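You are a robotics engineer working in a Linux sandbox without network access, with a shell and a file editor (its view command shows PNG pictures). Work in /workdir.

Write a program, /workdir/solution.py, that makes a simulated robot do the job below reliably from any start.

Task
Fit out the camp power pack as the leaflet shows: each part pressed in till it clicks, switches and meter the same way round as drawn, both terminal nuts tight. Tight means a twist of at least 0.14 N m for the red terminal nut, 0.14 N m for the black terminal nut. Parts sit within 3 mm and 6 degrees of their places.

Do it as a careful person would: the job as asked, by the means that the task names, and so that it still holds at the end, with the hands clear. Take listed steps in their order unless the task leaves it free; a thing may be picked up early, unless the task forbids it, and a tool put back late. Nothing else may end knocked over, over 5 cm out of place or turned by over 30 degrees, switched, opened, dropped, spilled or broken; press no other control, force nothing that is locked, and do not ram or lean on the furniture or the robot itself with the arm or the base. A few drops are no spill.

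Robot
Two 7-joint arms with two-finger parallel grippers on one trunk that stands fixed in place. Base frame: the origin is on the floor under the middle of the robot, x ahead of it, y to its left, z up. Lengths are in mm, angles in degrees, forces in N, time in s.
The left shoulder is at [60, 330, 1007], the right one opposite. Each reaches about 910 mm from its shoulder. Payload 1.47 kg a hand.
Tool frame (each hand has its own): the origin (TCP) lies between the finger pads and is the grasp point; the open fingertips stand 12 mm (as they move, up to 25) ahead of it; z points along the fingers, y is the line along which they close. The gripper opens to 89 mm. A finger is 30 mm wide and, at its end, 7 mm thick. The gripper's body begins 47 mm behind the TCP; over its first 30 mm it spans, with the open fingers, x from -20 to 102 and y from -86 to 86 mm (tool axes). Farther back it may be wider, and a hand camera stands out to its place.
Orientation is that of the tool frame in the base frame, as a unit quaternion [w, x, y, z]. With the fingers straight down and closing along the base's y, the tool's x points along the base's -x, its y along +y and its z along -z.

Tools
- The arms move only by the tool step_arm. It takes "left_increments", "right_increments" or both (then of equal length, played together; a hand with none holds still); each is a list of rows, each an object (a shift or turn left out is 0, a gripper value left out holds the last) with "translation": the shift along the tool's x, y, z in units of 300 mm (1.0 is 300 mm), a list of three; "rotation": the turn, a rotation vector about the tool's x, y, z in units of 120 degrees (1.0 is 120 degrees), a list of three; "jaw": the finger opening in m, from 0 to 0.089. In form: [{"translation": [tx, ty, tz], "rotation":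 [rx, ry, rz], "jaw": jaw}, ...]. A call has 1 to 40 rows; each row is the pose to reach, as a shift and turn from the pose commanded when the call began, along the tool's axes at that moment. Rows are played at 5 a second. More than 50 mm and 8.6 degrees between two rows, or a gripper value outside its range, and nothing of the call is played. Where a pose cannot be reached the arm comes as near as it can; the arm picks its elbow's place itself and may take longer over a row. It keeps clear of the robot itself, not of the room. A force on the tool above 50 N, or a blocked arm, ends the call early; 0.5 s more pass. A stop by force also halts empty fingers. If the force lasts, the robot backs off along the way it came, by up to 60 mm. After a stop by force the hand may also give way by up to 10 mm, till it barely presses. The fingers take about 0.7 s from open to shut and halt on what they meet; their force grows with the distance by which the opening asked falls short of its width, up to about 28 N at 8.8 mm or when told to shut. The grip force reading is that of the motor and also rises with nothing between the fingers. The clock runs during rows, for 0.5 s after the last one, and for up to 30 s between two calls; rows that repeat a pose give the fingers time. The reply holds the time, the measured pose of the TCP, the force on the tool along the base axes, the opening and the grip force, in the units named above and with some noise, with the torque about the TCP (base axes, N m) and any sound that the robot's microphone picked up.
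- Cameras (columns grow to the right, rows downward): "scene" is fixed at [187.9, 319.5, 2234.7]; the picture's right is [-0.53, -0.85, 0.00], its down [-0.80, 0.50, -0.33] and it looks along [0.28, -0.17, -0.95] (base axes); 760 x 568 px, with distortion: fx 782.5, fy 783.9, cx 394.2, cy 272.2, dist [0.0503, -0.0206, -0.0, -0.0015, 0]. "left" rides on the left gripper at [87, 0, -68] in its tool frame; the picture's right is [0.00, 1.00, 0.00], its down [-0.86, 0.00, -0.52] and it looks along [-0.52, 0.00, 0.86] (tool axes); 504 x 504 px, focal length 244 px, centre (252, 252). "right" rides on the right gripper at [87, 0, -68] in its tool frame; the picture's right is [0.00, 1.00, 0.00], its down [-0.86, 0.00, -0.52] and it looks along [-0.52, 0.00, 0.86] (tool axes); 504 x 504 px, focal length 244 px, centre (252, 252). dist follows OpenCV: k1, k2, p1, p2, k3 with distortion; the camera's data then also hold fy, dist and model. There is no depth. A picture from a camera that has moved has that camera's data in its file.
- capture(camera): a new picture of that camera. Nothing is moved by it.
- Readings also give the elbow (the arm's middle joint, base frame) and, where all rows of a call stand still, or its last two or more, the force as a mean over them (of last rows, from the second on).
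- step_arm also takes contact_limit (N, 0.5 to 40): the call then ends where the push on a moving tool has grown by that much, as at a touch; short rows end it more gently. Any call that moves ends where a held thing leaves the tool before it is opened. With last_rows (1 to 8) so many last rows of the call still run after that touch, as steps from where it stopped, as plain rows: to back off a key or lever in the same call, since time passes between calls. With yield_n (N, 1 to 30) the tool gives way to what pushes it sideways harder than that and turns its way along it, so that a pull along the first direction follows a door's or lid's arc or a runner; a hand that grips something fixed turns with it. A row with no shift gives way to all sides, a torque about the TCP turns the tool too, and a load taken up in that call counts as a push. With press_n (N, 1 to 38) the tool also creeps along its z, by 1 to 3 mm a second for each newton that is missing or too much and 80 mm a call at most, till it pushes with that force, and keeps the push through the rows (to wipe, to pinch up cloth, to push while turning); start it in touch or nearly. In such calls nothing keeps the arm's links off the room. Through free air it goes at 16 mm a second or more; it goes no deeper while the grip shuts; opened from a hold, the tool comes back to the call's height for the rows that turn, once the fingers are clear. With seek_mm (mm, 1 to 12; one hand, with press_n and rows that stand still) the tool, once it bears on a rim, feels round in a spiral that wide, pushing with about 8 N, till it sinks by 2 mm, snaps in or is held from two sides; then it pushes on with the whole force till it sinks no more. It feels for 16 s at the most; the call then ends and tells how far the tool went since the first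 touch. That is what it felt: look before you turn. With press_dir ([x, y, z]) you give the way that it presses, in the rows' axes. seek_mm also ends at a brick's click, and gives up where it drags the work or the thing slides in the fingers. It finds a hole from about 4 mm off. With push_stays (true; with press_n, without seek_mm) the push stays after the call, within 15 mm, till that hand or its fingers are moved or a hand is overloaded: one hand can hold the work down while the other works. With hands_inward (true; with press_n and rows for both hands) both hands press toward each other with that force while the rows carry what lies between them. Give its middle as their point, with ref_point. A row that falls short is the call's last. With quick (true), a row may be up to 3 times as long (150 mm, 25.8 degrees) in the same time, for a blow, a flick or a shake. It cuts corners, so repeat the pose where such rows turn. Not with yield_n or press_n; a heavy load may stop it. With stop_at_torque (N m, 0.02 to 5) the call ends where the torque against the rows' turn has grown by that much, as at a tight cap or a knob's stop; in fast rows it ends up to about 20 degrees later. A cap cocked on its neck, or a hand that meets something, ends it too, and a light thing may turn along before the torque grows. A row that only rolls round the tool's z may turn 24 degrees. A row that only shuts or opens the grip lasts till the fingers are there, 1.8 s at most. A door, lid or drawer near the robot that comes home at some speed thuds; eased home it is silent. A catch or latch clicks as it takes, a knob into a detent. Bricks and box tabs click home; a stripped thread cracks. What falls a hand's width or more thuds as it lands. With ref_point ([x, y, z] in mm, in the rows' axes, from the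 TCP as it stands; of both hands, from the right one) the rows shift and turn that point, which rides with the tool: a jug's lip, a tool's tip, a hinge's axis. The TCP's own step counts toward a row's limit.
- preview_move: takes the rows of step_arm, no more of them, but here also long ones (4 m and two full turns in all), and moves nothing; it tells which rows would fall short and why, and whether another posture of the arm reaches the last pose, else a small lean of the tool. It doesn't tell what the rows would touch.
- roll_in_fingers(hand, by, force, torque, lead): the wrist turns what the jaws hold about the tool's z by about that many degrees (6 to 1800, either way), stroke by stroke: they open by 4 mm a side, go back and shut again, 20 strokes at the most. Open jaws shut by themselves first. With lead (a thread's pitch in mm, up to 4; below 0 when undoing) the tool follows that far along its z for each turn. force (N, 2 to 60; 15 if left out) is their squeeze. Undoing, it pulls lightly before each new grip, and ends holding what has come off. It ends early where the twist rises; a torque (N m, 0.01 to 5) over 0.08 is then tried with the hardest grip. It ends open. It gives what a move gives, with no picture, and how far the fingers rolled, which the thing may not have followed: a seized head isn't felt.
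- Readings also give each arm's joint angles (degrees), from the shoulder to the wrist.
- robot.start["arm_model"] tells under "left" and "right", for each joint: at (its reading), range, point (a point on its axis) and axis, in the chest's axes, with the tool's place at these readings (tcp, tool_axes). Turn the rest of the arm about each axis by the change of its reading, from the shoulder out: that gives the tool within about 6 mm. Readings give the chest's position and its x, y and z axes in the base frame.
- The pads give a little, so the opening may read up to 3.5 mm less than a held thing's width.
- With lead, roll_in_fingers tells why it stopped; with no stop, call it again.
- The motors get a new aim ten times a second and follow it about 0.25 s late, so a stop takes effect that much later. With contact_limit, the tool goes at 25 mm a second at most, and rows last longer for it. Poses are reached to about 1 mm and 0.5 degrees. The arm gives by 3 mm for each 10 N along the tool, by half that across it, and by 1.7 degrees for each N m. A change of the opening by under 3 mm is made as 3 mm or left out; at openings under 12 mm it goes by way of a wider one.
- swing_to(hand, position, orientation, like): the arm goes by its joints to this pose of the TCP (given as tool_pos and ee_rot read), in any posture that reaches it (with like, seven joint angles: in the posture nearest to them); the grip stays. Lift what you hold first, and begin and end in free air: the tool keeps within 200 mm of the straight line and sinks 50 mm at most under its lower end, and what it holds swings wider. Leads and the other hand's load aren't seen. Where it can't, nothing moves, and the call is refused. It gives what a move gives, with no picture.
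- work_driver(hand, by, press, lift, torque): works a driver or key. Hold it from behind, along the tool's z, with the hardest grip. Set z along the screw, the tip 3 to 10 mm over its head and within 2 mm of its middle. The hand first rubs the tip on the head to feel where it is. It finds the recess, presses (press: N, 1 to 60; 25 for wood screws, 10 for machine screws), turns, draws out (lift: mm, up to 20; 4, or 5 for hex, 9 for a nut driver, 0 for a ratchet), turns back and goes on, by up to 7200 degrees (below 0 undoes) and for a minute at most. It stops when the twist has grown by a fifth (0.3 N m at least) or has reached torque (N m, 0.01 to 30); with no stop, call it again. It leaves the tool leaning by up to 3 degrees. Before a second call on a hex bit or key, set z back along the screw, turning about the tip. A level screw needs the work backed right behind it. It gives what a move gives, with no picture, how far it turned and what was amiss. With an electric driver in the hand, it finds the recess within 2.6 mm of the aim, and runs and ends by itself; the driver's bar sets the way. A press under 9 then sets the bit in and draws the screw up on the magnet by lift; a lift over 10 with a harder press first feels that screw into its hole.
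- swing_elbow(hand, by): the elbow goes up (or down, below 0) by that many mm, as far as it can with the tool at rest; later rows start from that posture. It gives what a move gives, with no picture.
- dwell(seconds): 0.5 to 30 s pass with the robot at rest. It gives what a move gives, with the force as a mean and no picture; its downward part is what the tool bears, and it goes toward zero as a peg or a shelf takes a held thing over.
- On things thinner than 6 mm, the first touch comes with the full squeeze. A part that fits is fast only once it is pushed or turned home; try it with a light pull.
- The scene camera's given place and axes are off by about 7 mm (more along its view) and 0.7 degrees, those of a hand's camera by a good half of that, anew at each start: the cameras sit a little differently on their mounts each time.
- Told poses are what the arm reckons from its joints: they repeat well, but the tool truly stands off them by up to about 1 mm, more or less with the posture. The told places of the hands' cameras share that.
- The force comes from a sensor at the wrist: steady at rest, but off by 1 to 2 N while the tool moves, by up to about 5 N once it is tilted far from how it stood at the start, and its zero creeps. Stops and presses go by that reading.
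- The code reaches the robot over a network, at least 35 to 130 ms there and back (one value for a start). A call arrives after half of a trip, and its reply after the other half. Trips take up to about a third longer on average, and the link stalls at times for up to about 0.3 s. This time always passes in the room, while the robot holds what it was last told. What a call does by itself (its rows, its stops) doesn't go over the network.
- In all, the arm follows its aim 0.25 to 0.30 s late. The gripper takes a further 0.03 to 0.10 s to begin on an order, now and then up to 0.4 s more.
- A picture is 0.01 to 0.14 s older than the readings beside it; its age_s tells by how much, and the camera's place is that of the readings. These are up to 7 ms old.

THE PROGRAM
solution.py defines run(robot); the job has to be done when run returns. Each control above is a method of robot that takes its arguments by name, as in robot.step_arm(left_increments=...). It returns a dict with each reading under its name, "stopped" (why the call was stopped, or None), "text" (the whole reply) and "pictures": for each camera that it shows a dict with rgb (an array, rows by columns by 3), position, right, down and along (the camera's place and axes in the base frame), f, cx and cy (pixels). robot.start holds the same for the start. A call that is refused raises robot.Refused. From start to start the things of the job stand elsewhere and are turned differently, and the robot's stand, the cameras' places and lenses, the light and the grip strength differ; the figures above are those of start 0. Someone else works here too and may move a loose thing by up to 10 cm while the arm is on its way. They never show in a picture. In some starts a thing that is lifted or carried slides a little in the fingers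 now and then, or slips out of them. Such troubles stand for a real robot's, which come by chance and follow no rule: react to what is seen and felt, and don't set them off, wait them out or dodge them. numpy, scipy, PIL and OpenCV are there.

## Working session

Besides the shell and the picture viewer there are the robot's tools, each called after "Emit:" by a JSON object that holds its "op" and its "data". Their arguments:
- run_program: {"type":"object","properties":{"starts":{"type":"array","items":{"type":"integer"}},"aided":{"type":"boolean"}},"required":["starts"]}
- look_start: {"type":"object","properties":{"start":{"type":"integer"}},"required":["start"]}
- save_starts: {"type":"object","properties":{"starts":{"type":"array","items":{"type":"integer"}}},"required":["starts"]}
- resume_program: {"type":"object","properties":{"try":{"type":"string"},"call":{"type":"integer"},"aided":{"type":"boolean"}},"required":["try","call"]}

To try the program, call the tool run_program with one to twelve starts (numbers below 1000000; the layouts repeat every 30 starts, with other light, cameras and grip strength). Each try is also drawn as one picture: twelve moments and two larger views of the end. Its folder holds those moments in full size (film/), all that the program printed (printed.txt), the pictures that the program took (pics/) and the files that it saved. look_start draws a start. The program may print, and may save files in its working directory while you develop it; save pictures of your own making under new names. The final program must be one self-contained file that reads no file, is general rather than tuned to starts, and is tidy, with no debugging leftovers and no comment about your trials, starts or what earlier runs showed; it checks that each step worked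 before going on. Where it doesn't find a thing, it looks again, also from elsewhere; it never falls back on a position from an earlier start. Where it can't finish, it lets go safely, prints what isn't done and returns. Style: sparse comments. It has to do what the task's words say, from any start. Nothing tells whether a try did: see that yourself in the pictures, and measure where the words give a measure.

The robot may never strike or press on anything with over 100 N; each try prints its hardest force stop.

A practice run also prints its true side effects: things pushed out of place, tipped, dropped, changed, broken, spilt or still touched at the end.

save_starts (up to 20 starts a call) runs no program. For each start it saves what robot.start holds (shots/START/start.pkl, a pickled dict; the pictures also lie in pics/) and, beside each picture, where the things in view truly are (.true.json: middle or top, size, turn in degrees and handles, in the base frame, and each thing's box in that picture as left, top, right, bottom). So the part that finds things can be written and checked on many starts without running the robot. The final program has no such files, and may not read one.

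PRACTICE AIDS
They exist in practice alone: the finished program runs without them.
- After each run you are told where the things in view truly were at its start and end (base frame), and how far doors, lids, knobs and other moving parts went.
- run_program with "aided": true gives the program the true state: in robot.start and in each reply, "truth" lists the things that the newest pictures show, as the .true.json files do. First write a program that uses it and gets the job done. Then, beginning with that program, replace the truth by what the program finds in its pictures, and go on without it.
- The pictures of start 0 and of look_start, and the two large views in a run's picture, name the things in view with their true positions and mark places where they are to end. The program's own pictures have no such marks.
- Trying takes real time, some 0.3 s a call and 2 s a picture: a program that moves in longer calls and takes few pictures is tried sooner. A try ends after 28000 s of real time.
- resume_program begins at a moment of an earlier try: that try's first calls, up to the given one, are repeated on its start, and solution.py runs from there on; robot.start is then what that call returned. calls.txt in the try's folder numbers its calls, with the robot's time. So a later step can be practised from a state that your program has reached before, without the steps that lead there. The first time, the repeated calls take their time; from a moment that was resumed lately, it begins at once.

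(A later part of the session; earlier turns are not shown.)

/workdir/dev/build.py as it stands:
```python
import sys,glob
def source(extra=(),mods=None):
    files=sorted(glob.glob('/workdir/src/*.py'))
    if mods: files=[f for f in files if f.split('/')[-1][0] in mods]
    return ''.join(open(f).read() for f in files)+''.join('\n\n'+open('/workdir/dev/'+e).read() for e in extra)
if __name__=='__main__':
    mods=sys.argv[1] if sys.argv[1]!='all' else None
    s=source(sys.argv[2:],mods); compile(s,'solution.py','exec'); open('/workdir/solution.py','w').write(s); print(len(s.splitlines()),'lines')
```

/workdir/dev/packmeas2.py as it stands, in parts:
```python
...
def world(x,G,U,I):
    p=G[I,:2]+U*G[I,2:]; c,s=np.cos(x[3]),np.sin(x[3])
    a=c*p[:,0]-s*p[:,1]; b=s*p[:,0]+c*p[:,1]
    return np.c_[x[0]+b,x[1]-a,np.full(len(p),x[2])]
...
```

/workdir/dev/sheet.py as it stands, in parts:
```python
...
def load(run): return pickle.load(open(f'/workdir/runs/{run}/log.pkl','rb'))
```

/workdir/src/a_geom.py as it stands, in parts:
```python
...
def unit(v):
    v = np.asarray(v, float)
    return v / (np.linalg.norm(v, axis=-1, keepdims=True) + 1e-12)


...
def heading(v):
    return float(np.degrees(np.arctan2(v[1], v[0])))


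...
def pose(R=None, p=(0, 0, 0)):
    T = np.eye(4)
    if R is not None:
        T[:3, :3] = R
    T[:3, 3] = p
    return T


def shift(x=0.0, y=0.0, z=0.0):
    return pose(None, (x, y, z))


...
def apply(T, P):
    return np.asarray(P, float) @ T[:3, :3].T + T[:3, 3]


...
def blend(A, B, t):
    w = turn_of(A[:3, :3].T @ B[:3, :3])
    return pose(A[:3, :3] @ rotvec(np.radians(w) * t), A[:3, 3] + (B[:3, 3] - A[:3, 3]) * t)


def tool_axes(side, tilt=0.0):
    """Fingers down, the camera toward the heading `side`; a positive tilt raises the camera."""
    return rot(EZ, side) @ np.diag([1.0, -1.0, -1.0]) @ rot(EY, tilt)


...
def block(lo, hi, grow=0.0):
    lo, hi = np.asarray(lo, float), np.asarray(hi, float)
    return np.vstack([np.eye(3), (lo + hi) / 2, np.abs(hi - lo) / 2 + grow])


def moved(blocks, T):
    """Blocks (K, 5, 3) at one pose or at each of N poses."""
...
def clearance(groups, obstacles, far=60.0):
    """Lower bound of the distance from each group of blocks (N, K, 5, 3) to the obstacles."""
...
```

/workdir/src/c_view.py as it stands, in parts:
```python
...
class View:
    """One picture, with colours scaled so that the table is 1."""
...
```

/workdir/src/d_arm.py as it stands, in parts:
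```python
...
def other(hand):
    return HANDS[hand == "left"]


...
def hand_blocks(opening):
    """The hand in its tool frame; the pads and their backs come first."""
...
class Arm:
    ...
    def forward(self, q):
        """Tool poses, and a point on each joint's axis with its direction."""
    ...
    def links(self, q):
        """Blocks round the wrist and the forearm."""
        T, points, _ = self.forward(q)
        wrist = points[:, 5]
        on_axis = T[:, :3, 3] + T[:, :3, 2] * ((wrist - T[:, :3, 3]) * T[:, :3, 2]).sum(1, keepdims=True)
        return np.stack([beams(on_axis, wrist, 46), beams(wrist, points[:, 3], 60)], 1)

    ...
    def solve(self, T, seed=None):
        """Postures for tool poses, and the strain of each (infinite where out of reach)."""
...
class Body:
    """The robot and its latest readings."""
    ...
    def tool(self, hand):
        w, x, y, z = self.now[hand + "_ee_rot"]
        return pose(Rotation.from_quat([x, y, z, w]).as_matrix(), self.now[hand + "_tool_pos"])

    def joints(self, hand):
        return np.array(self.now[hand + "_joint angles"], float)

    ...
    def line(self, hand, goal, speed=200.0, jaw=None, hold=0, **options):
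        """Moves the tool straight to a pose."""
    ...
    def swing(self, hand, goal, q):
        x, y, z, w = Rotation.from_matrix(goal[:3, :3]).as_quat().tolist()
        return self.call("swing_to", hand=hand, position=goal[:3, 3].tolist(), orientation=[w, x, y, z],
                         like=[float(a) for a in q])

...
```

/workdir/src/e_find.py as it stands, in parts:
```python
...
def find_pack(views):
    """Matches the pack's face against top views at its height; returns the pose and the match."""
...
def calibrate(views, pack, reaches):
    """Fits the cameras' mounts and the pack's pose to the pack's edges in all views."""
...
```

```bash
cd /workdir; cat > src/g_world.py <<'E'


# ---------------------------------------------------------------- what stands where

class Trouble(Exception):
    """A step did not work out."""


class Thing:
    """A loose thing, or a part that has been fitted."""

    def __init__(self, kind, colour, T):
        self.kind, self.colour, self.pose = kind, colour, T
        self.fitted = False

    def __str__(self):
        return f"{self.colour} {self.kind.name}"

    @property
    def middle(self):
        return apply(self.pose, self.kind.shape.middle)

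    def blocks(self):
        return moved(self.kind.shape.blocks, self.pose)


class World:
    """The pack, the leaflet and the things round them, as last seen."""

    def __init__(self, shoulders):
        self.pack = self.leaflet = None
        self.things = []
        self.columns = np.array([block((x - 62, y - 62, TABLE), (x + 62, y + 62, z + 50)) for x, y, z in shoulders])

    def obstacles(self, skip=None, floor=TABLE):
        if self.pack is None:
            return np.concatenate([[block((-500, -2000, 0), (2000, 2000, 985))], self.columns])
        out = [[block((-500, -2000, 0), (2000, 2000, floor))], self.columns, moved(PACK.blocks, self.pack)]
        if self.leaflet is None:
            out.append(moved(block((-700, 190, -85), (700, 700, 165))[None], self.pack))
        else:
            out.append(moved(LEAFLET.blocks + np.outer(np.eye(5)[4], (6, 6, 6)), self.leaflet))
        return np.concatenate(out + [t.blocks() for t in self.things if t is not skip])
E
cat > src/h_move.py <<'E'


# ---------------------------------------------------------------- getting about

OVER_ALL = TABLE + 42.0


class Mover(Body):
    """Takes the hands from place to place, clear of everything known."""

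    def __init__(self, robot):
        super().__init__(robot)
        self.world = World([self.arms[h].shoulder for h in HANDS])
        self.load = dict.fromkeys(HANDS)

    def room(self, hand, T, q, opening, obstacles, load=None):
        """Clearance of the hand, its load and its arm at poses T with postures q."""
        blocks = hand_blocks(opening) if load is None else np.concatenate([hand_blocks(opening), load])
        groups = moved(blocks, np.asarray(T).reshape(-1, 4, 4))
        if q is not None:
            groups = np.concatenate([groups, self.arms[hand].links(q)], 1)
        return clearance(groups, obstacles)

    def raised(self, hand, T, q, level):
        """The pose lifted to a height, drawn in where the arm is stretched, and its posture."""
        rise = level - T[2, 3]
        if rise < 2:
            return T, q
        outward = unit((T[:3, 3] - self.arms[hand].shoulder) * (1, 1, 0))
        poses = [shift(*(rise * (EZ - pull * outward))) @ T for pull in (0, 0.25, 0.6, -0.3)]
        postures, strain = self.arms[hand].solve(poses, q)
        best = np.argmin(strain + (0, 0.5, 1, 1))
        return (poses[best], postures[best]) if np.isfinite(strain[best]) else (None, None)

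    def route(self, hand, goal, q, skip=None, margin=20.0):
        """Lowest way to a pose: straight up, a swing of the joints, straight down."""
        arm, start, opening = self.arms[hand], self.tool(hand), self.opening(hand)
        beside = self.blocks(other(hand))
        coarse = np.concatenate([self.world.obstacles(skip, OVER_ALL), beside])
        fine = np.concatenate([self.world.obstacles(skip), beside])
        low, high = sorted((start[2, 3], goal[2, 3]))
        for level in np.r_[np.arange(low, high, 45), high + np.array([0, 30, 60, 100, 150, 210, 280])]:
            up, q_up = self.raised(hand, start, self.joints(hand), level)
            over, q_over = self.raised(hand, goal, q, level)
            if up is None or over is None:
                continue
            path = np.linspace(q_up, q_over, 3 + int(np.abs(q_over - q_up).max() / 3))
            T = arm.forward(path)[0]
            astray = np.linalg.norm(T[:, :3, 3] - np.linspace(up[:3, 3], over[:3, 3], len(T)), axis=1).max()
            if astray > 190 or T[:, 2, 3].min() < min(up[2, 3], over[2, 3]) - 45:
                continue
            if self.room(hand, T, path, opening, coarse, self.load[hand]).min() < margin:
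                continue
            legs = [self.room(hand, [blend(a, b, t) for t in np.linspace(0, 1, 9)], None, opening, fine, self.load[hand])
                    for a, b in ((start, up), (goal, over))]
            if all(leg.min() > min(leg[0], 4) - 1 for leg in legs):
                return up, over, q_over
        return None

    def travel(self, hand, goal, q=None, skip=None):
        if q is None:
            q, strain = (a[0] for a in self.arms[hand].solve(goal))
            if not np.isfinite(strain):
                raise Trouble("out of reach")
        if gap(self.tool(hand), goal) < (1, 1):
            return
        way = self.route(hand, goal, q, skip)
        if way is None:
            self.by_way_of_home(hand, q, skip)
            way = self.route(hand, goal, q, skip)
        if way is None:
            raise Trouble("no free way")
        self.follow(hand, *way)
        if gap(way[1], goal)[0] > 1:
            self.check(hand, self.line(hand, goal), goal)

    def follow(self, hand, up, over, q):
        if gap(self.tool(hand), up)[0] > 1:
            self.check(hand, self.line(hand, up), up)
        try:
            self.check(hand, self.swing(hand, over, q), over)
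        except self.robot.Refused:
            raise Trouble("the arm refused the swing") from None

    def by_way_of_home(self, hand, toward, skip):
        """Goes to a roomy posture halfway, for moves that no single swing makes."""
        arm = self.arms[hand]
        middle = (self.joints(hand) + toward) / 2
        for q2, q4 in ((0, 95), (-20, 115), (-15, 85)):
            q = np.array([middle[0], q2, 0, q4, 0, 180 - q2 - q4, middle[6]])
            way = self.route(hand, arm.forward(q[None])[0][0], q, skip)
            if way is not None:
                return self.follow(hand, *way)

    def check(self, hand, reply, goal):
        distance, turn = gap(self.tool(hand), goal)
        if reply["stopped"] or distance > 6 or turn > 3:
            raise Trouble(f"the {hand} arm stopped short ({reply['stopped']})")

    def park(self, hand):
        arm = self.arms[hand]
        side = np.sign(arm.shoulder[1])
        spot = arm.shoulder * (1, 1, 0) + (190, 280 * side, 1060)
        if np.linalg.norm(self.tool(hand)[:3, 3] - spot) > 20:
            self.travel(hand, pose(tool_axes(56 * side), spot))

    def look(self, hand, target, distance, sides, tilts=(31, 15, 0)):
        """Takes a picture of a spot from the first of these ways that is open."""
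        poses = []
        for tilt, side in itertools.product(tilts, sides):
            R = tool_axes(side, tilt)
            poses.append(pose(R, target - R @ (LENS[:3, 3] + distance * LENS[:3, 2])))
        q, strain = self.arms[hand].solve(poses)
        obstacles = np.concatenate([self.world.obstacles(None, OVER_ALL), self.blocks(other(hand))])
        free = self.room(hand, poses, q, self.opening(hand), obstacles, self.load[hand]) > 22
        for k in np.argsort(strain + 0.25 * np.arange(len(poses)))[:12]:
            if free[k] and np.isfinite(strain[k]) and self.route(hand, poses[k], q[k]) is not False:
                try:
                    self.travel(hand, poses[k], q[k])
                except Trouble:
                    continue
                return self.picture(hand)
        return None
E
cat > dev/log.py <<'E'
import pickle, time
LOG = []
T0 = time.time()
_call = Body.call


def _logged(self, name, **arguments):
    reply = _call(self, name, **arguments)
    if name == "capture":
        LOG.append((arguments["camera"], reply["pictures"][arguments["camera"]],
                    {k: v for k, v in self.now.items() if k not in ("pictures", "text")}))
    if VERBOSE and name not in ("dwell",):
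        hand = arguments.get("hand") or arguments.get("camera") or ("left" if "left_increments" in arguments else "right")
        extra = {k: v for k, v in arguments.items() if not k.endswith("increments") and k not in ("hand", "camera", "position", "orientation", "like")}
        text = [l for l in reply.get("text", "").splitlines() if not l.startswith(("left_", "right_", "time_s", "chest"))]
        print(f"[{reply['time_s']:.1f}] {name} {hand} {extra or ''} p={self.now[hand + '_tool_pos']} f={self.now[hand + '_ft_force']} "
              f"o={self.now[hand + '_opening']} q={np.round(self.joints(hand)).astype(int).tolist()} {'#%d' % (len(LOG) - 1) if name == 'capture' else ''} {reply['stopped'] or ''} {' | '.join(text)[:400]}")
    return reply


Body.call = _logged
VERBOSE = True


def save_log():
    for _, picture, _ in LOG:
        if not isinstance(picture["rgb"], bytes):
            picture["rgb"] = cv2.imencode(".png", picture["rgb"])[1].tobytes()
    pickle.dump(LOG, open("log.pkl", "wb"))
    print("real time", round(time.time() - T0))
E
cat > dev/x_survey.py <<'E'
def survey(m):
    views = [View(m.robot.start["pictures"][h], m.cameras[h], m.tool(h), np.concatenate([m.blocks(h)[:9], m.blocks(other(h))])) for h in HANDS]
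    pack, score = find_pack(views)
    pack = calibrate(views, pack, (6, 4, 3))
    m.world.pack = pack
    print(score, pack[:3, 3])
    for hand in ("right", "left"):
        m.park(other(hand))
        s = -1 if hand == "left" else 1
        arm = m.arms[hand]
        out = heading(pack[:3, 3] - arm.shoulder)
        ahead = heading(pack[:3, 1])
        v = []
        v.append(m.look(hand, apply(pack, (s * 40, 0, 0)), 400, (ahead, out), (31, 40)))
        v.append(m.look(hand, apply(pack, (s * 40, 0, 0)), 230, (out + 90, out + 60, out + 40), (31, 20, 10)))
        v.append(m.look(hand, apply(pack, (s * 60, -20, 0)), 170, (out - 90, out - 60, out - 40), (31, 20, 10)))
        v.append(m.look(hand, apply(pack, (s * 40, 30, 0)), 250, (out - 150, out + 150), (0, -10, -20)))
        for x, y in ((60, -170), (300, -130), (540, -130), (520, 90), (290, 80)):
            v.append(m.look(hand, apply(pack, (s * x, y, -85)), 300, (ahead, ahead + 25, ahead - 25, ahead + 50, ahead - 50, ahead + 90, ahead - 90), (31, 42, 18, 5)))
        print(hand, [x is not None for x in v])


def run(robot):
    m = Mover(robot)
    try:
        survey(m)
    finally:
        save_log()
E
python dev/build.py all log.py x_survey.py
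```

```text
938 lines
```

Emit:
{"op": "run_program", "data": {"starts": [0,1,2,4,13,21], "aided": true}}

```text
start 0: the program crashed; ended at 11 s after 4 calls; force stops 0; side effects: none; picture: runs/007_start0/film.png
truly, at the start (base frame, mm): yellow blade fuse middle [653.0, 446.0, 744.0], turned -6.0 degrees; yellow blade fuse middle [680.0, 362.0, 744.0], turned -27.0 degrees; green blade fuse middle [480.0, 46.0, 744.0], turned -78.0 degrees; orange blade fuse middle [492.0, 236.0, 744.0], turned 95.0 degrees; red blade fuse middle [488.0, 108.0, 744.0], turned -43.0 degrees; blue blade fuse middle [513.0, 514.0, 744.0], turned 107.0 degrees; blue switch module middle [659.0, 294.0, 751.0], turned 173.0 degrees; yellow switch module middle [477.0, 396.0, 751.0], turned -113.0 degrees; green switch module middle [481.0, -80.0, 751.0], turned -16.0 degrees; red switch module middle [475.0, 318.0, 751.0], turned -152.0 degrees; lighter outlet middle [851.0, -476.0, 754.0], turned 3.0 degrees; lighter outlet middle [671.0, -481.0, 754.0], turned -68.0 degrees; usb outlet middle [515.0, -213.0, 754.0], turned -7.0 degrees; volt meter middle [565.0, -342.0, 754.0], turned 39.0 degrees; grey relay middle [674.0, -242.0, 754.0], turned -45.0 degrees; grey relay middle [754.0, -232.0, 754.0], turned 78.0 degrees
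truly, at the end (base frame, mm): yellow blade fuse middle [653.0, 446.0, 744.0], turned -6.0 degrees; yellow blade fuse middle [680.0, 362.0, 744.0], turned -27.0 degrees; green blade fuse middle [480.0, 46.0, 744.0], turned -78.0 degrees; orange blade fuse middle [492.0, 236.0, 744.0], turned 95.0 degrees; red blade fuse middle [488.0, 108.0, 744.0], turned -43.0 degrees; blue blade fuse middle [513.0, 514.0, 744.0], turned 107.0 degrees; blue switch module middle [659.0, 294.0, 751.0], turned 173.0 degrees; yellow switch module middle [477.0, 396.0, 751.0], turned -113.0 degrees; green switch module middle [481.0, -80.0, 751.0], turned -16.0 degrees; red switch module middle [475.0, 318.0, 751.0], turned -152.0 degrees; lighter outlet middle [851.0, -476.0, 754.0], turned 3.0 degrees; lighter outlet middle [671.0, -481.0, 754.0], turned -68.0 degrees; usb outlet middle [515.0, -213.0, 754.0], turned -7.0 degrees; grey relay middle [674.0, -242.0, 754.0], turned -45.0 degrees; grey relay middle [754.0, -232.0, 754.0], turned 78.0 degrees; red isolator plug middle [810.0, -348.0, 751.0], turned 54.0 degrees
0.6734546422958374 [651.66451021  -3.36887863 825.29780016]
[6.2] swing_to left  p=[250.0, 610.4, 1059.8] f=[0.3, -0.1, -0.2] o=88.8 q=[-56, -27, 0, 128, 0, 80, 0]   
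[9.6] swing_to right  p=[616.6, -62.4, 1122.3] f=[-0.5, 0.3, 0.1] o=88.8 q=[25, 4, 0, 99, 2, 46, -5]   
real time 15
Traceback (most recent call last):
  File "solution.py", line 936, in run
    survey(m)
    ~~~~~~^^^
  File "solution.py", line 924, in survey
    v.append(m.look(hand, apply(pack, (s * 40, 0, 0)), 400, (ahead, out), (31, 40)))
             ~~~~~~^^^^^^^^^^^^^^^^^^^^^^^^^^^^^^^^^^^^^^^^^^^^^^^^^^^^^^^^^^^^^^^^
  File "solution.py", line 875, in look
    return self.picture(hand)
           ~~~~~~~~~~~~^^^^^^
  File "solution.py", line 651, in picture
    picture = self.call("capture", camera=hand)["pictures"][hand]
              ~~~~~~~~~^^^^^^^^^^^^^^^^^^^^^^^^
  File "solution.py", line 894, in _logged
    print(f"[{reply['time_s']:.1f}] {name} {hand} {extra or ''} p={self.now[hand + '_tool_pos']} f={self.now[hand + '_ft_force']} "
              ~~~~~^^^^^^^^^^
KeyError: 'time_s'

start 1: the program crashed; ended at 10 s after 4 calls; force stops 0; side effects: none; picture: runs/007_start1/film.png
truly, at the start (base frame, mm): yellow blade fuse middle [552.0, 67.0, 744.0], turned 102.0 degrees; yellow blade fuse middle [250.0, 288.0, 744.0], turned 18.0 degrees; green blade fuse middle [212.0, 303.0, 744.0], turned 151.0 degrees; orange blade fuse middle [224.0, 174.0, 744.0], turned 174.0 degrees; red blade fuse middle [391.0, 191.0, 744.0], turned -102.0 degrees; blue blade fuse middle [599.0, 209.0, 744.0], turned 25.0 degrees; blue switch module middle [595.0, 132.0, 751.0], turned 161.0 degrees; yellow switch module middle [278.0, 487.0, 751.0], turned 122.0 degrees; green switch module middle [366.0, 443.0, 751.0], turned -17.0 degrees; red switch module middle [573.0, 352.0, 751.0], turned 146.0 degrees; lighter outlet middle [283.0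, -355.0, 754.0], turned 106.0 degrees; lighter outlet middle [243.0, -285.0, 754.0], turned -127.0 degrees; usb outlet middle [582.0, -478.0, 754.0], turned 68.0 degrees; volt meter middle [250.0, -26.0, 754.0], turned -122.0 degrees; grey relay middle [401.0, -317.0, 754.0], turned -4.0 degrees; grey relay middle [299.0, -527.0, 754.0], turned -116.0 degrees
truly, at the end (base frame, mm): yellow blade fuse middle [552.0, 67.0, 744.0], turned 102.0 degrees; yellow blade fuse middle [250.0, 288.0, 744.0], turned 18.0 degrees; green blade fuse middle [212.0, 303.0, 744.0], turned 151.0 degrees; orange blade fuse middle [224.0, 174.0, 744.0], turned 174.0 degrees; red blade fuse middle [391.0, 191.0, 744.0], turned -102.0 degrees; blue blade fuse middle [599.0, 209.0, 744.0], turned 25.0 degrees; blue switch module middle [595.0, 132.0, 751.0], turned 161.0 degrees; yellow switch module middle [278.0, 487.0, 751.0], turned 122.0 degrees; green switch module middle [366.0, 443.0, 751.0], turned -17.0 degrees; red switch module middle [573.0, 352.0, 751.0], turned 146.0 degrees; lighter outlet middle [283.0, -355.0, 754.0], turned 106.0 degrees; lighter outlet middle [243.0, -285.0, 754.0], turned -127.0 degrees; usb outlet middle [582.0, -478.0, 754.0], turned 68.0 degrees; volt meter middle [250.0, -26.0, 754.0], turned -122.0 degrees; grey relay middle [401.0, -317.0, 754.0], turned -4.0 degrees; grey relay middle [299.0, -527.0, 754.0], turned -116.0 degrees
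0.80080646276474 [405.74923691 -47.13859343 825.45908752]
[6.0] swing_to left  p=[249.4, 610.2, 1059.5] f=[-0.1, 0.0, -0.2] o=88.7 q=[-55, -27, -1, 128, 0, 80, 0]   
[9.4] swing_to right  p=[374.5, -111.7, 1122.5] f=[-0.4, -0.4, 0.2] o=88.7 q=[34, -42, -1, 139, 3, 53, -7]   
real time 16
Traceback (most recent call last):
  File "solution.py", line 936, in run
    survey(m)
    ~~~~~~^^^
  File "solution.py", line 924, in survey
    v.append(m.look(hand, apply(pack, (s * 40, 0, 0)), 400, (ahead, out), (31, 40)))
             ~~~~~~^^^^^^^^^^^^^^^^^^^^^^^^^^^^^^^^^^^^^^^^^^^^^^^^^^^^^^^^^^^^^^^^
  File "solution.py", line 875, in look
    return self.picture(hand)
           ~~~~~~~~~~~~^^^^^^
  File "solution.py", line 651, in picture
    picture = self.call("capture", camera=hand)["pictures"][hand]
              ~~~~~~~~~^^^^^^^^^^^^^^^^^^^^^^^^
  File "solution.py", line 894, in _logged
    print(f"[{reply['time_s']:.1f}] {name} {hand} {extra or ''} p={self.now[hand + '_tool_pos']} f={self.now[hand + '_ft_force']} "
              ~~~~~^^^^^^^^^^
KeyError: 'time_s'

start 2: the program crashed; ended at 10 s after 4 calls; force stops 0; side effects: none; picture: runs/007_start2/film.png
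truly, at the start (base frame, mm): yellow blade fuse middle [483.0, 386.0, 744.0], turned 54.0 degrees; yellow blade fuse middle [646.0, 456.0, 744.0], turned 67.0 degrees; green blade fuse middle [592.0, 582.0, 744.0], turned -109.0 degrees; orange blade fuse middle [489.0, 462.0, 744.0], turned 0.0 degrees; red blade fuse middle [842.0, 247.0, 744.0], turned 118.0 degrees; blue blade fuse middle [730.0, 369.0, 744.0], turned 128.0 degrees; blue switch module middle [711.0, 534.0, 751.0], turned -1.0 degrees; yellow switch module middle [731.0, 622.0, 751.0], turned 12.0 degrees; green switch module middle [487.0, 123.0, 751.0], turned -125.0 degrees; red switch module middle [493.0, 237.0, 751.0], turned -75.0 degrees; lighter outlet middle [489.0, 27.0, 754.0], turned -103.0 degrees; lighter outlet middle [837.0, 5.0, 754.0], turned -178.0 degrees; usb outlet middle [603.0, -210.0, 754.0], turned -10.0 degrees; volt meter middle [499.0, -104.0, 754.0], turned 132.0 degrees; grey relay middle [713.0, -375.0, 754.0], turned 76.0 degrees; grey relay middle [638.0, -273.0, 754.0], turned -142.0 degrees
truly, at the end (base frame, mm): yellow blade fuse middle [483.0, 386.0, 744.0], turned 54.0 degrees; yellow blade fuse middle [646.0, 456.0, 744.0], turned 67.0 degrees; green blade fuse middle [592.0, 582.0, 744.0], turned -109.0 degrees; orange blade fuse middle [489.0, 462.0, 744.0], turned 0.0 degrees; red blade fuse middle [842.0, 247.0, 744.0], turned 118.0 degrees; blue blade fuse middle [730.0, 369.0, 744.0], turned 128.0 degrees; blue switch module middle [711.0, 534.0, 751.0], turned -1.0 degrees; yellow switch module middle [731.0, 622.0, 751.0], turned 12.0 degrees; green switch module middle [487.0, 123.0, 751.0], turned -125.0 degrees; red switch module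 middle [493.0, 237.0, 751.0], turned -75.0 degrees; lighter outlet middle [489.0, 27.0, 754.0], turned -103.0 degrees; lighter outlet middle [837.0, 5.0, 754.0], turned -178.0 degrees; usb outlet middle [603.0, -210.0, 754.0], turned -10.0 degrees; volt meter middle [499.0, -104.0, 754.0], turned 132.0 degrees; grey relay middle [713.0, -375.0, 754.0], turned 76.0 degrees; grey relay middle [638.0, -273.0, 754.0], turned -142.0 degrees
0.7311375141143799 [656.06501013  98.70553686 824.86834447]
[5.6] swing_to left  p=[249.8, 609.6, 1059.6] f=[0.3, 0.1, -0.1] o=88.9 q=[-55, -28, 0, 128, 0, 80, 0]   
[9.1] swing_to right  p=[623.3, 35.3, 1121.7] f=[0.1, 0.8, -0.2] o=88.9 q=[33, 16, 0, 84, 2, 49, -4]   
real time 13
Traceback (most recent call last):
  File "solution.py", line 936, in run
    survey(m)
    ~~~~~~^^^
  File "solution.py", line 924, in survey
    v.append(m.look(hand, apply(pack, (s * 40, 0, 0)), 400, (ahead, out), (31, 40)))
             ~~~~~~^^^^^^^^^^^^^^^^^^^^^^^^^^^^^^^^^^^^^^^^^^^^^^^^^^^^^^^^^^^^^^^^
  File "solution.py", line 875, in look
    return self.picture(hand)
           ~~~~~~~~~~~~^^^^^^
  File "solution.py", line 651, in picture
    picture = self.call("capture", camera=hand)["pictures"][hand]
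              ~~~~~~~~~^^^^^^^^^^^^^^^^^^^^^^^^
  File "solution.py", line 894, in _logged
    print(f"[{reply['time_s']:.1f}] {name} {hand} {extra or ''} p={self.now[hand + '_tool_pos']} f={self.now[hand + '_ft_force']} "
              ~~~~~^^^^^^^^^^
KeyError: 'time_s'

start 4: the program crashed; ended at 11 s after 4 calls; force stops 0; side effects: none; picture: runs/007_start4/film.png
truly, at the start (base frame, mm): yellow blade fuse middle [551.0, 335.0, 744.0], turned -144.0 degrees; yellow blade fuse middle [474.0, 245.0, 744.0], turned -146.0 degrees; green blade fuse middle [499.0, 105.0, 744.0], turned 106.0 degrees; orange blade fuse middle [740.0, 234.0, 744.0], turned 157.0 degrees; red blade fuse middle [335.0, 128.0, 744.0], turned 75.0 degrees; blue blade fuse middle [363.0, 18.0, 744.0], turned -87.0 degrees; blue switch module middle [468.0, 411.0, 751.0], turned 17.0 degrees; yellow switch module middle [339.0, 325.0, 751.0], turned -95.0 degrees; green switch module middle [330.0, 225.0, 751.0], turned -115.0 degrees; red switch module middle [684.0, -29.0, 751.0], turned -173.0 degrees; lighter outlet middle [351.0, -279.0, 754.0], turned -133.0 degrees; lighter outlet middle [409.0, -458.0, 754.0], turned -32.0 degrees; usb outlet middle [444.0, -590.0, 754.0], turned -78.0 degrees; volt meter middle [576.0, -626.0, 754.0], turned 172.0 degrees; grey relay middle [661.0, -312.0, 754.0], turned 86.0 degrees; grey relay middle [368.0, -574.0, 754.0], turned 35.0 degrees
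truly, at the end (base frame, mm): yellow blade fuse middle [551.0, 335.0, 744.0], turned -144.0 degrees; yellow blade fuse middle [474.0, 245.0, 744.0], turned -146.0 degrees; green blade fuse middle [499.0, 105.0, 744.0], turned 106.0 degrees; orange blade fuse middle [740.0, 234.0, 744.0], turned 157.0 degrees; red blade fuse middle [335.0, 128.0, 744.0], turned 75.0 degrees; blue blade fuse middle [363.0, 18.0, 744.0], turned -87.0 degrees; blue switch module middle [468.0, 411.0, 751.0], turned 17.0 degrees; yellow switch module middle [339.0, 325.0, 751.0], turned -95.0 degrees; green switch module middle [330.0, 225.0, 751.0], turned -115.0 degrees; red switch module middle [684.0, -29.0, 751.0], turned -173.0 degrees; lighter outlet middle [351.0, -279.0, 754.0], turned -133.0 degrees; lighter outlet middle [409.0, -458.0, 754.0], turned -32.0 degrees; usb outlet middle [444.0, -590.0, 754.0], turned -78.0 degrees; volt meter middle [576.0, -626.0, 754.0], turned 172.0 degrees; grey relay middle [661.0, -312.0, 754.0], turned 86.0 degrees; grey relay middle [368.0, -574.0, 754.0], turned 35.0 degrees
0.8682717084884644 [ 503.60177491 -150.9849045   824.59797767]
[6.0] swing_to left  p=[249.8, 609.9, 1059.9] f=[0.4, -0.3, -0.4] o=88.7 q=[-55, -28, 0, 128, 0, 80, 0]   
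[10.0] swing_to right  p=[463.9, -191.0, 1120.9] f=[0.1, 0.1, 0.0] o=88.7 q=[19, -32, 4, 132, -12, 51, 28]   
real time 18
Traceback (most recent call last):
  File "solution.py", line 936, in run
    survey(m)
    ~~~~~~^^^
  File "solution.py", line 924, in survey
    v.append(m.look(hand, apply(pack, (s * 40, 0, 0)), 400, (ahead, out), (31, 40)))
             ~~~~~~^^^^^^^^^^^^^^^^^^^^^^^^^^^^^^^^^^^^^^^^^^^^^^^^^^^^^^^^^^^^^^^^
  File "solution.py", line 875, in look
    return self.picture(hand)
           ~~~~~~~~~~~~^^^^^^
  File "solution.py", line 651, in picture
    picture = self.call("capture", camera=hand)["pictures"][hand]
              ~~~~~~~~~^^^^^^^^^^^^^^^^^^^^^^^^
  File "solution.py", line 894, in _logged
    print(f"[{reply['time_s']:.1f}] {name} {hand} {extra or ''} p={self.now[hand + '_tool_pos']} f={self.now[hand + '_ft_force']} "
              ~~~~~^^^^^^^^^^
KeyError: 'time_s'

start 13: the program crashed; ended at 10 s after 4 calls; force stops 0; side effects: none; picture: runs/007_start13/film.png
truly, at the start (base frame, mm): yellow blade fuse middle [682.0, 462.0, 744.0], turned -72.0 degrees; yellow blade fuse middle [553.0, 214.0, 744.0], turned -82.0 degrees; green blade fuse middle [710.0, 549.0, 744.0], turned -43.0 degrees; orange blade fuse middle [562.0, 564.0, 744.0], turned 3.0 degrees; red blade fuse middle [505.0, 305.0, 744.0], turned -9.0 degrees; blue blade fuse middle [560.0, 144.0, 744.0], turned 110.0 degrees; blue switch module middle [859.0, 62.0, 751.0], turned -27.0 degrees; yellow switch module middle [525.0, 406.0, 751.0], turned -54.0 degrees; green switch module middle [674.0, 303.0, 751.0], turned 140.0 degrees; red switch module middle [542.0, 325.0, 751.0], turned -18.0 degrees; lighter outlet middle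 [511.0, -138.0, 754.0], turned -167.0 degrees; lighter outlet middle [750.0, -181.0, 754.0], turned 104.0 degrees; usb outlet middle [570.0, -430.0, 754.0], turned -102.0 degrees; volt meter middle [579.0, -169.0, 754.0], turned 3.0 degrees; grey relay middle [609.0, -242.0, 754.0], turned 110.0 degrees; grey relay middle [856.0, -32.0, 754.0], turned -145.0 degrees
truly, at the end (base frame, mm): yellow blade fuse middle [682.0, 462.0, 744.0], turned -72.0 degrees; yellow blade fuse middle [553.0, 214.0, 744.0], turned -82.0 degrees; green blade fuse middle [710.0, 549.0, 744.0], turned -43.0 degrees; orange blade fuse middle [562.0, 564.0, 744.0], turned 3.0 degrees; red blade fuse middle [505.0, 305.0, 744.0], turned -9.0 degrees; blue blade fuse middle [560.0, 144.0, 744.0], turned 110.0 degrees; blue switch module middle [859.0, 62.0, 751.0], turned -27.0 degrees; yellow switch module middle [525.0, 406.0, 751.0], turned -54.0 degrees; green switch module middle [674.0, 303.0, 751.0], turned 140.0 degrees; red switch module middle [542.0, 325.0, 751.0], turned -18.0 degrees; lighter outlet middle [511.0, -138.0, 754.0], turned -167.0 degrees; lighter outlet middle [750.0, -181.0, 754.0], turned 104.0 degrees; usb outlet middle [570.0, -430.0, 754.0], turned -102.0 degrees; volt meter middle [579.0, -169.0, 754.0], turned 3.0 degrees; grey relay middle [609.0, -242.0, 754.0], turned 110.0 degrees; grey relay middle [856.0, -32.0, 754.0], turned -145.0 degrees
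0.5492854118347168 [708.51546886  54.84284133 824.59011933]
[5.6] swing_to left  p=[249.4, 610.1, 1059.7] f=[0.1, -0.2, -0.4] o=88.7 q=[-56, -28, 0, 128, 0, 80, 0]   
[9.1] swing_to right  p=[674.1, -5.2, 1121.5] f=[-0.1, 0.1, -0.6] o=88.7 q=[27, 21, 0, 77, 2, 51, -4]   
real time 13
Traceback (most recent call last):
  File "solution.py", line 936, in run
    survey(m)
    ~~~~~~^^^
  File "solution.py", line 924, in survey
    v.append(m.look(hand, apply(pack, (s * 40, 0, 0)), 400, (ahead, out), (31, 40)))
             ~~~~~~^^^^^^^^^^^^^^^^^^^^^^^^^^^^^^^^^^^^^^^^^^^^^^^^^^^^^^^^^^^^^^^^
  File "solution.py", line 875, in look
    return self.picture(hand)
           ~~~~~~~~~~~~^^^^^^
  File "solution.py", line 651, in picture
    picture = self.call("capture", camera=hand)["pictures"][hand]
              ~~~~~~~~~^^^^^^^^^^^^^^^^^^^^^^^^
  File "solution.py", line 894, in _logged
    print(f"[{reply['time_s']:.1f}] {name} {hand} {extra or ''} p={self.now[hand + '_tool_pos']} f={self.now[hand + '_ft_force']} "
              ~~~~~^^^^^^^^^^
KeyError: 'time_s'

start 21: the program crashed; ended at 11 s after 4 calls; force stops 0; side effects: none; picture: runs/007_start21/film.png
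truly, at the start (base frame, mm): yellow blade fuse middle [309.0, 346.0, 744.0], turned 7.0 degrees; yellow blade fuse middle [404.0, 578.0, 744.0], turned -76.0 degrees; green blade fuse middle [583.0, 638.0, 744.0], turned -51.0 degrees; orange blade fuse middle [447.0, 688.0, 744.0], turned 51.0 degrees; red blade fuse middle [291.0, 21.0, 744.0], turned -139.0 degrees; blue blade fuse middle [285.0, 501.0, 744.0], turned -42.0 degrees; blue switch module middle [430.0, 406.0, 751.0], turned -164.0 degrees; yellow switch module middle [492.0, 593.0, 751.0], turned -57.0 degrees; green switch module middle [608.0, 324.0, 751.0], turned 104.0 degrees; red switch module middle [446.0, 480.0, 751.0], turned -94.0 degrees; lighter outlet middle [561.0, -316.0, 754.0], turned -18.0 degrees; lighter outlet middle [289.0, 248.0, 754.0], turned -78.0 degrees; usb outlet middle [388.0, -118.0, 754.0], turned -179.0 degrees; volt meter middle [488.0, -102.0, 754.0], turned 14.0 degrees; grey relay middle [316.0, -34.0, 754.0], turned -179.0 degrees; grey relay middle [514.0, -5.0, 754.0], turned 99.0 degrees
truly, at the end (base frame, mm): yellow blade fuse middle [309.0, 346.0, 744.0], turned 7.0 degrees; yellow blade fuse middle [404.0, 578.0, 744.0], turned -76.0 degrees; green blade fuse middle [583.0, 638.0, 744.0], turned -51.0 degrees; orange blade fuse middle [447.0, 688.0, 744.0], turned 51.0 degrees; red blade fuse middle [291.0, 21.0, 744.0], turned -139.0 degrees; blue blade fuse middle [285.0, 501.0, 744.0], turned -42.0 degrees; blue switch module middle [430.0, 406.0, 751.0], turned -164.0 degrees; yellow switch module middle [492.0, 593.0, 751.0], turned -57.0 degrees; green switch module middle [608.0, 324.0, 751.0], turned 104.0 degrees; red switch module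 middle [446.0, 480.0, 751.0], turned -94.0 degrees; lighter outlet middle [561.0, -316.0, 754.0], turned -18.0 degrees; lighter outlet middle [289.0, 248.0, 754.0], turned -78.0 degrees; usb outlet middle [388.0, -118.0, 754.0], turned -179.0 degrees; volt meter middle [488.0, -102.0, 754.0], turned 14.0 degrees; grey relay middle [316.0, -34.0, 754.0], turned -179.0 degrees; grey relay middle [514.0, -5.0, 754.0], turned 99.0 degrees
0.869721531867981 [457.92278453 200.44631982 824.33402118]
[5.9] swing_to left  p=[249.6, 609.8, 1060.4] f=[0.2, -0.2, -0.1] o=88.8 q=[-55, -28, -1, 128, 0, 80, 1]   
[9.7] swing_to right  p=[433.4, 129.2, 1121.3] f=[0.4, -0.8, -0.4] o=88.8 q=[26, -1, 25, 104, 2, 46, -4]   
real time 14
Traceback (most recent call last):
  File "solution.py", line 936, in run
    survey(m)
    ~~~~~~^^^
  File "solution.py", line 924, in survey
    v.append(m.look(hand, apply(pack, (s * 40, 0, 0)), 400, (ahead, out), (31, 40)))
             ~~~~~~^^^^^^^^^^^^^^^^^^^^^^^^^^^^^^^^^^^^^^^^^^^^^^^^^^^^^^^^^^^^^^^^
  File "solution.py", line 875, in look
    return self.picture(hand)
           ~~~~~~~~~~~~^^^^^^
  File "solution.py", line 651, in picture
    picture = self.call("capture", camera=hand)["pictures"][hand]
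              ~~~~~~~~~^^^^^^^^^^^^^^^^^^^^^^^^
  File "solution.py", line 894, in _logged
    print(f"[{reply['time_s']:.1f}] {name} {hand} {extra or ''} p={self.now[hand + '_tool_pos']} f={self.now[hand + '_ft_force']} "
              ~~~~~^^^^^^^^^^
KeyError: 'time_s'
```

```bash
cd /workdir; cat > dev/log.py <<'E'
import pickle, time
LOG = []
T0 = time.time()
_call = Body.call
TRACE = open("trace.txt", "w", buffering=1)
CALLS = [0]
np.set_printoptions(suppress=True, precision=2, linewidth=200)


def note(*a):
    print(*a, file=TRACE)


def _logged(self, name, **arguments):
    try:
        reply = _call(self, name, **arguments)
    except self.robot.Refused as e:
        note("REFUSED", name, e)
        raise
    CALLS[0] += 1
    if name == "capture":
        picture = dict(reply["pictures"][arguments["camera"]])
        picture["rgb"] = cv2.imencode(".png", picture["rgb"])[1].tobytes()
        LOG.append((arguments["camera"], picture, {k: v for k, v in self.now.items() if k not in ("pictures", "text")}))
        note(f"   {CALLS[0]} picture #{len(LOG) - 1} {arguments['camera']}")
    elif name != "dwell":
        hand = arguments.get("hand") or ("left" if "left_increments" in arguments else "right")
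        extra = {k: v for k, v in arguments.items() if not k.endswith("increments") and k not in ("hand", "camera", "position", "orientation", "like")}
        text = [l for l in reply.get("text", "").splitlines() if not l.startswith(("left_", "right_", "time_s", "chest", "truth"))]
        rest = {k: v for k, v in reply.items() if not k.startswith(("left_", "right_", "time_s", "chest", "truth", "text", "pictures", "stopped"))}
        note(f"   {CALLS[0]} [{self.now['time_s']:.0f}|{time.time() - T0:.0f}] {name[:5]} {hand[0]} {extra or ''} p={self.now[hand + '_tool_pos']} f={self.now[hand + '_ft_force']} "
             f"o={self.now[hand + '_opening']}/{self.now[hand + '_gripper_force']} q={np.round(self.joints(hand)).astype(int).tolist()} {reply['stopped'] or ''} {' | '.join(text)[:500]} {rest or ''}")
    return reply


Body.call = _logged


def save_log():
    pickle.dump(LOG, open("log.pkl", "wb"))
    print("real time", round(time.time() - T0))
E
python dev/build.py all log.py x_survey.py
```

```text
949 lines
```

Emit:
{"op": "run_program", "data": {"starts": [0,1,13,21]}}

```text
start 0: the program ran to its end; ended at 77 s after 56 calls; force stops 0; side effects: none; picture: runs/008_start0/film.png
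truly, at the start (base frame, mm): yellow blade fuse middle [653.0, 446.0, 744.0], turned -6.0 degrees; yellow blade fuse middle [680.0, 362.0, 744.0], turned -27.0 degrees; green blade fuse middle [480.0, 46.0, 744.0], turned -78.0 degrees; orange blade fuse middle [492.0, 236.0, 744.0], turned 95.0 degrees; red blade fuse middle [488.0, 108.0, 744.0], turned -43.0 degrees; blue blade fuse middle [513.0, 514.0, 744.0], turned 107.0 degrees; blue switch module middle [659.0, 294.0, 751.0], turned 173.0 degrees; yellow switch module middle [477.0, 396.0, 751.0], turned -113.0 degrees; green switch module middle [481.0, -80.0, 751.0], turned -16.0 degrees; red switch module middle [475.0, 318.0, 751.0], turned -152.0 degrees; lighter outlet middle [851.0, -476.0, 754.0], turned 3.0 degrees; lighter outlet middle [671.0, -481.0, 754.0], turned -68.0 degrees; usb outlet middle [515.0, -213.0, 754.0], turned -7.0 degrees; volt meter middle [565.0, -342.0, 754.0], turned 39.0 degrees; grey relay middle [674.0, -242.0, 754.0], turned -45.0 degrees; grey relay middle [754.0, -232.0, 754.0], turned 78.0 degrees
truly, at the end (base frame, mm): yellow blade fuse middle [653.0, 446.0, 744.0], turned -6.0 degrees; yellow blade fuse middle [680.0, 362.0, 744.0], turned -27.0 degrees; green blade fuse middle [480.0, 46.0, 744.0], turned -78.0 degrees; orange blade fuse middle [492.0, 236.0, 744.0], turned 95.0 degrees; red blade fuse middle [488.0, 108.0, 744.0], turned -43.0 degrees; blue blade fuse middle [513.0, 514.0, 744.0], turned 107.0 degrees; blue switch module middle [659.0, 294.0, 751.0], turned 173.0 degrees; yellow switch module middle [477.0, 396.0, 751.0], turned -113.0 degrees; green switch module middle [481.0, -80.0, 751.0], turned -16.0 degrees; red switch module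 middle [475.0, 318.0, 751.0], turned -152.0 degrees; lighter outlet middle [851.0, -476.0, 754.0], turned 3.0 degrees; lighter outlet middle [671.0, -481.0, 754.0], turned -68.0 degrees; usb outlet middle [515.0, -213.0, 754.0], turned -7.0 degrees; volt meter middle [565.0, -342.0, 754.0], turned 39.0 degrees; grey relay middle [674.0, -242.0, 754.0], turned -45.0 degrees; grey relay middle [754.0, -232.0, 754.0], turned 78.0 degrees
0.6734546422958374 [651.66  -3.37 825.3 ]
right [True, True, True, True, True, True, True, True, True]
left [True, True, True, True, True, True, True, True, True]
real time 84

start 1: the program ran to its end; ended at 88 s after 56 calls; force stops 0; side effects: none; picture: runs/008_start1/film.png
truly, at the start (base frame, mm): yellow blade fuse middle [552.0, 67.0, 744.0], turned 102.0 degrees; yellow blade fuse middle [250.0, 288.0, 744.0], turned 18.0 degrees; green blade fuse middle [212.0, 303.0, 744.0], turned 151.0 degrees; orange blade fuse middle [224.0, 174.0, 744.0], turned 174.0 degrees; red blade fuse middle [391.0, 191.0, 744.0], turned -102.0 degrees; blue blade fuse middle [599.0, 209.0, 744.0], turned 25.0 degrees; blue switch module middle [595.0, 132.0, 751.0], turned 161.0 degrees; yellow switch module middle [278.0, 487.0, 751.0], turned 122.0 degrees; green switch module middle [366.0, 443.0, 751.0], turned -17.0 degrees; red switch module middle [573.0, 352.0, 751.0], turned 146.0 degrees; lighter outlet middle [283.0, -355.0, 754.0], turned 106.0 degrees; lighter outlet middle [243.0, -285.0, 754.0], turned -127.0 degrees; usb outlet middle [582.0, -478.0, 754.0], turned 68.0 degrees; volt meter middle [250.0, -26.0, 754.0], turned -122.0 degrees; grey relay middle [401.0, -317.0, 754.0], turned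 -4.0 degrees; grey relay middle [299.0, -527.0, 754.0], turned -116.0 degrees
truly, at the end (base frame, mm): yellow blade fuse middle [552.0, 67.0, 744.0], turned 102.0 degrees; yellow blade fuse middle [250.0, 288.0, 744.0], turned 18.0 degrees; green blade fuse middle [212.0, 303.0, 744.0], turned 151.0 degrees; orange blade fuse middle [224.0, 174.0, 744.0], turned 174.0 degrees; red blade fuse middle [391.0, 191.0, 744.0], turned -102.0 degrees; blue blade fuse middle [599.0, 209.0, 744.0], turned 25.0 degrees; blue switch module middle [595.0, 132.0, 751.0], turned 161.0 degrees; yellow switch module middle [278.0, 487.0, 751.0], turned 122.0 degrees; green switch module middle [366.0, 443.0, 751.0], turned -17.0 degrees; red switch module middle [573.0, 352.0, 751.0], turned 146.0 degrees; lighter outlet middle [283.0, -355.0, 754.0], turned 106.0 degrees; lighter outlet middle [243.0, -285.0, 754.0], turned -127.0 degrees; usb outlet middle [582.0, -478.0, 754.0], turned 68.0 degrees; volt meter middle [250.0, -26.0, 754.0], turned -122.0 degrees; grey relay middle [401.0, -317.0, 754.0], turned -4.0 degrees; grey relay middle [299.0, -527.0, 754.0], turned -116.0 degrees
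0.80080646276474 [405.75 -47.14 825.46]
right [True, True, True, True, True, True, True, True, True]
left [True, True, True, True, True, True, True, True, True]
real time 95

start 13: the program ran to its end; ended at 81 s after 56 calls; force stops 0; side effects: none; picture: runs/008_start13/film.png
truly, at the start (base frame, mm): yellow blade fuse middle [682.0, 462.0, 744.0], turned -72.0 degrees; yellow blade fuse middle [553.0, 214.0, 744.0], turned -82.0 degrees; green blade fuse middle [710.0, 549.0, 744.0], turned -43.0 degrees; orange blade fuse middle [562.0, 564.0, 744.0], turned 3.0 degrees; red blade fuse middle [505.0, 305.0, 744.0], turned -9.0 degrees; blue blade fuse middle [560.0, 144.0, 744.0], turned 110.0 degrees; blue switch module middle [859.0, 62.0, 751.0], turned -27.0 degrees; yellow switch module middle [525.0, 406.0, 751.0], turned -54.0 degrees; green switch module middle [674.0, 303.0, 751.0], turned 140.0 degrees; red switch module middle [542.0, 325.0, 751.0], turned -18.0 degrees; lighter outlet middle [511.0, -138.0, 754.0], turned -167.0 degrees; lighter outlet middle [750.0, -181.0, 754.0], turned 104.0 degrees; usb outlet middle [570.0, -430.0, 754.0], turned -102.0 degrees; volt meter middle [579.0, -169.0, 754.0], turned 3.0 degrees; grey relay middle [609.0, -242.0, 754.0], turned 110.0 degrees; grey relay middle [856.0, -32.0, 754.0], turned -145.0 degrees
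truly, at the end (base frame, mm): yellow blade fuse middle [682.0, 462.0, 744.0], turned -72.0 degrees; yellow blade fuse middle [553.0, 214.0, 744.0], turned -82.0 degrees; green blade fuse middle [710.0, 549.0, 744.0], turned -43.0 degrees; orange blade fuse middle [562.0, 564.0, 744.0], turned 3.0 degrees; red blade fuse middle [505.0, 305.0, 744.0], turned -9.0 degrees; blue blade fuse middle [560.0, 144.0, 744.0], turned 110.0 degrees; blue switch module middle [859.0, 62.0, 751.0], turned -27.0 degrees; yellow switch module middle [525.0, 406.0, 751.0], turned -54.0 degrees; green switch module middle [674.0, 303.0, 751.0], turned 140.0 degrees; red switch module middle [542.0, 325.0, 751.0], turned -18.0 degrees; lighter outlet middle [511.0, -138.0, 754.0], turned -167.0 degrees; lighter outlet middle [750.0, -181.0, 754.0], turned 104.0 degrees; usb outlet middle [570.0, -430.0, 754.0], turned -102.0 degrees; volt meter middle [579.0, -169.0, 754.0], turned 3.0 degrees; grey relay middle [609.0, -242.0, 754.0], turned 110.0 degrees; grey relay middle [856.0, -32.0, 754.0], turned -145.0 degrees
0.5492854118347168 [708.52  54.84 824.59]
right [True, True, True, True, True, True, True, True, True]
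left [True, True, True, True, True, True, True, True, True]
real time 83

start 21: the program ran to its end; ended at 90 s after 56 calls; force stops 0; side effects: none; picture: runs/008_start21/film.png
truly, at the start (base frame, mm): yellow blade fuse middle [309.0, 346.0, 744.0], turned 7.0 degrees; yellow blade fuse middle [404.0, 578.0, 744.0], turned -76.0 degrees; green blade fuse middle [583.0, 638.0, 744.0], turned -51.0 degrees; orange blade fuse middle [447.0, 688.0, 744.0], turned 51.0 degrees; red blade fuse middle [291.0, 21.0, 744.0], turned -139.0 degrees; blue blade fuse middle [285.0, 501.0, 744.0], turned -42.0 degrees; blue switch module middle [430.0, 406.0, 751.0], turned -164.0 degrees; yellow switch module middle [492.0, 593.0, 751.0], turned -57.0 degrees; green switch module middle [608.0, 324.0, 751.0], turned 104.0 degrees; red switch module middle [446.0, 480.0, 751.0], turned -94.0 degrees; lighter outlet middle [561.0, -316.0, 754.0], turned -18.0 degrees; lighter outlet middle [289.0, 248.0, 754.0], turned -78.0 degrees; usb outlet middle [388.0, -118.0, 754.0], turned -179.0 degrees; volt meter middle [488.0, -102.0, 754.0], turned 14.0 degrees; grey relay middle [316.0, -34.0, 754.0], turned -179.0 degrees; grey relay middle [514.0, -5.0, 754.0], turned 99.0 degrees
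truly, at the end (base frame, mm): yellow blade fuse middle [309.0, 346.0, 744.0], turned 7.0 degrees; yellow blade fuse middle [404.0, 578.0, 744.0], turned -76.0 degrees; green blade fuse middle [583.0, 638.0, 744.0], turned -51.0 degrees; orange blade fuse middle [447.0, 688.0, 744.0], turned 51.0 degrees; blue blade fuse middle [285.0, 501.0, 744.0], turned -42.0 degrees; blue switch module middle [430.0, 406.0, 751.0], turned -164.0 degrees; yellow switch module middle [492.0, 593.0, 751.0], turned -57.0 degrees; green switch module middle [608.0, 324.0, 751.0], turned 104.0 degrees; red switch module middle [446.0, 480.0, 751.0], turned -94.0 degrees; lighter outlet middle [561.0, -316.0, 754.0], turned -18.0 degrees; lighter outlet middle [289.0, 248.0, 754.0], turned -78.0 degrees; usb outlet middle [388.0, -118.0, 754.0], turned -179.0 degrees; volt meter middle [488.0, -102.0, 754.0], turned 14.0 degrees; grey relay middle [316.0, -34.0, 754.0], turned -179.0 degrees; grey relay middle [514.0, -5.0, 754.0], turned 99.0 degrees; red terminal nut middle [313.0, -243.0, 749.0], turned 18.0 degrees
0.869721531867981 [457.92 200.45 824.33]
right [True, True, True, True, True, True, True, True, True]
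left [True, True, True, True, True, True, True, True, True]
real time 93
```

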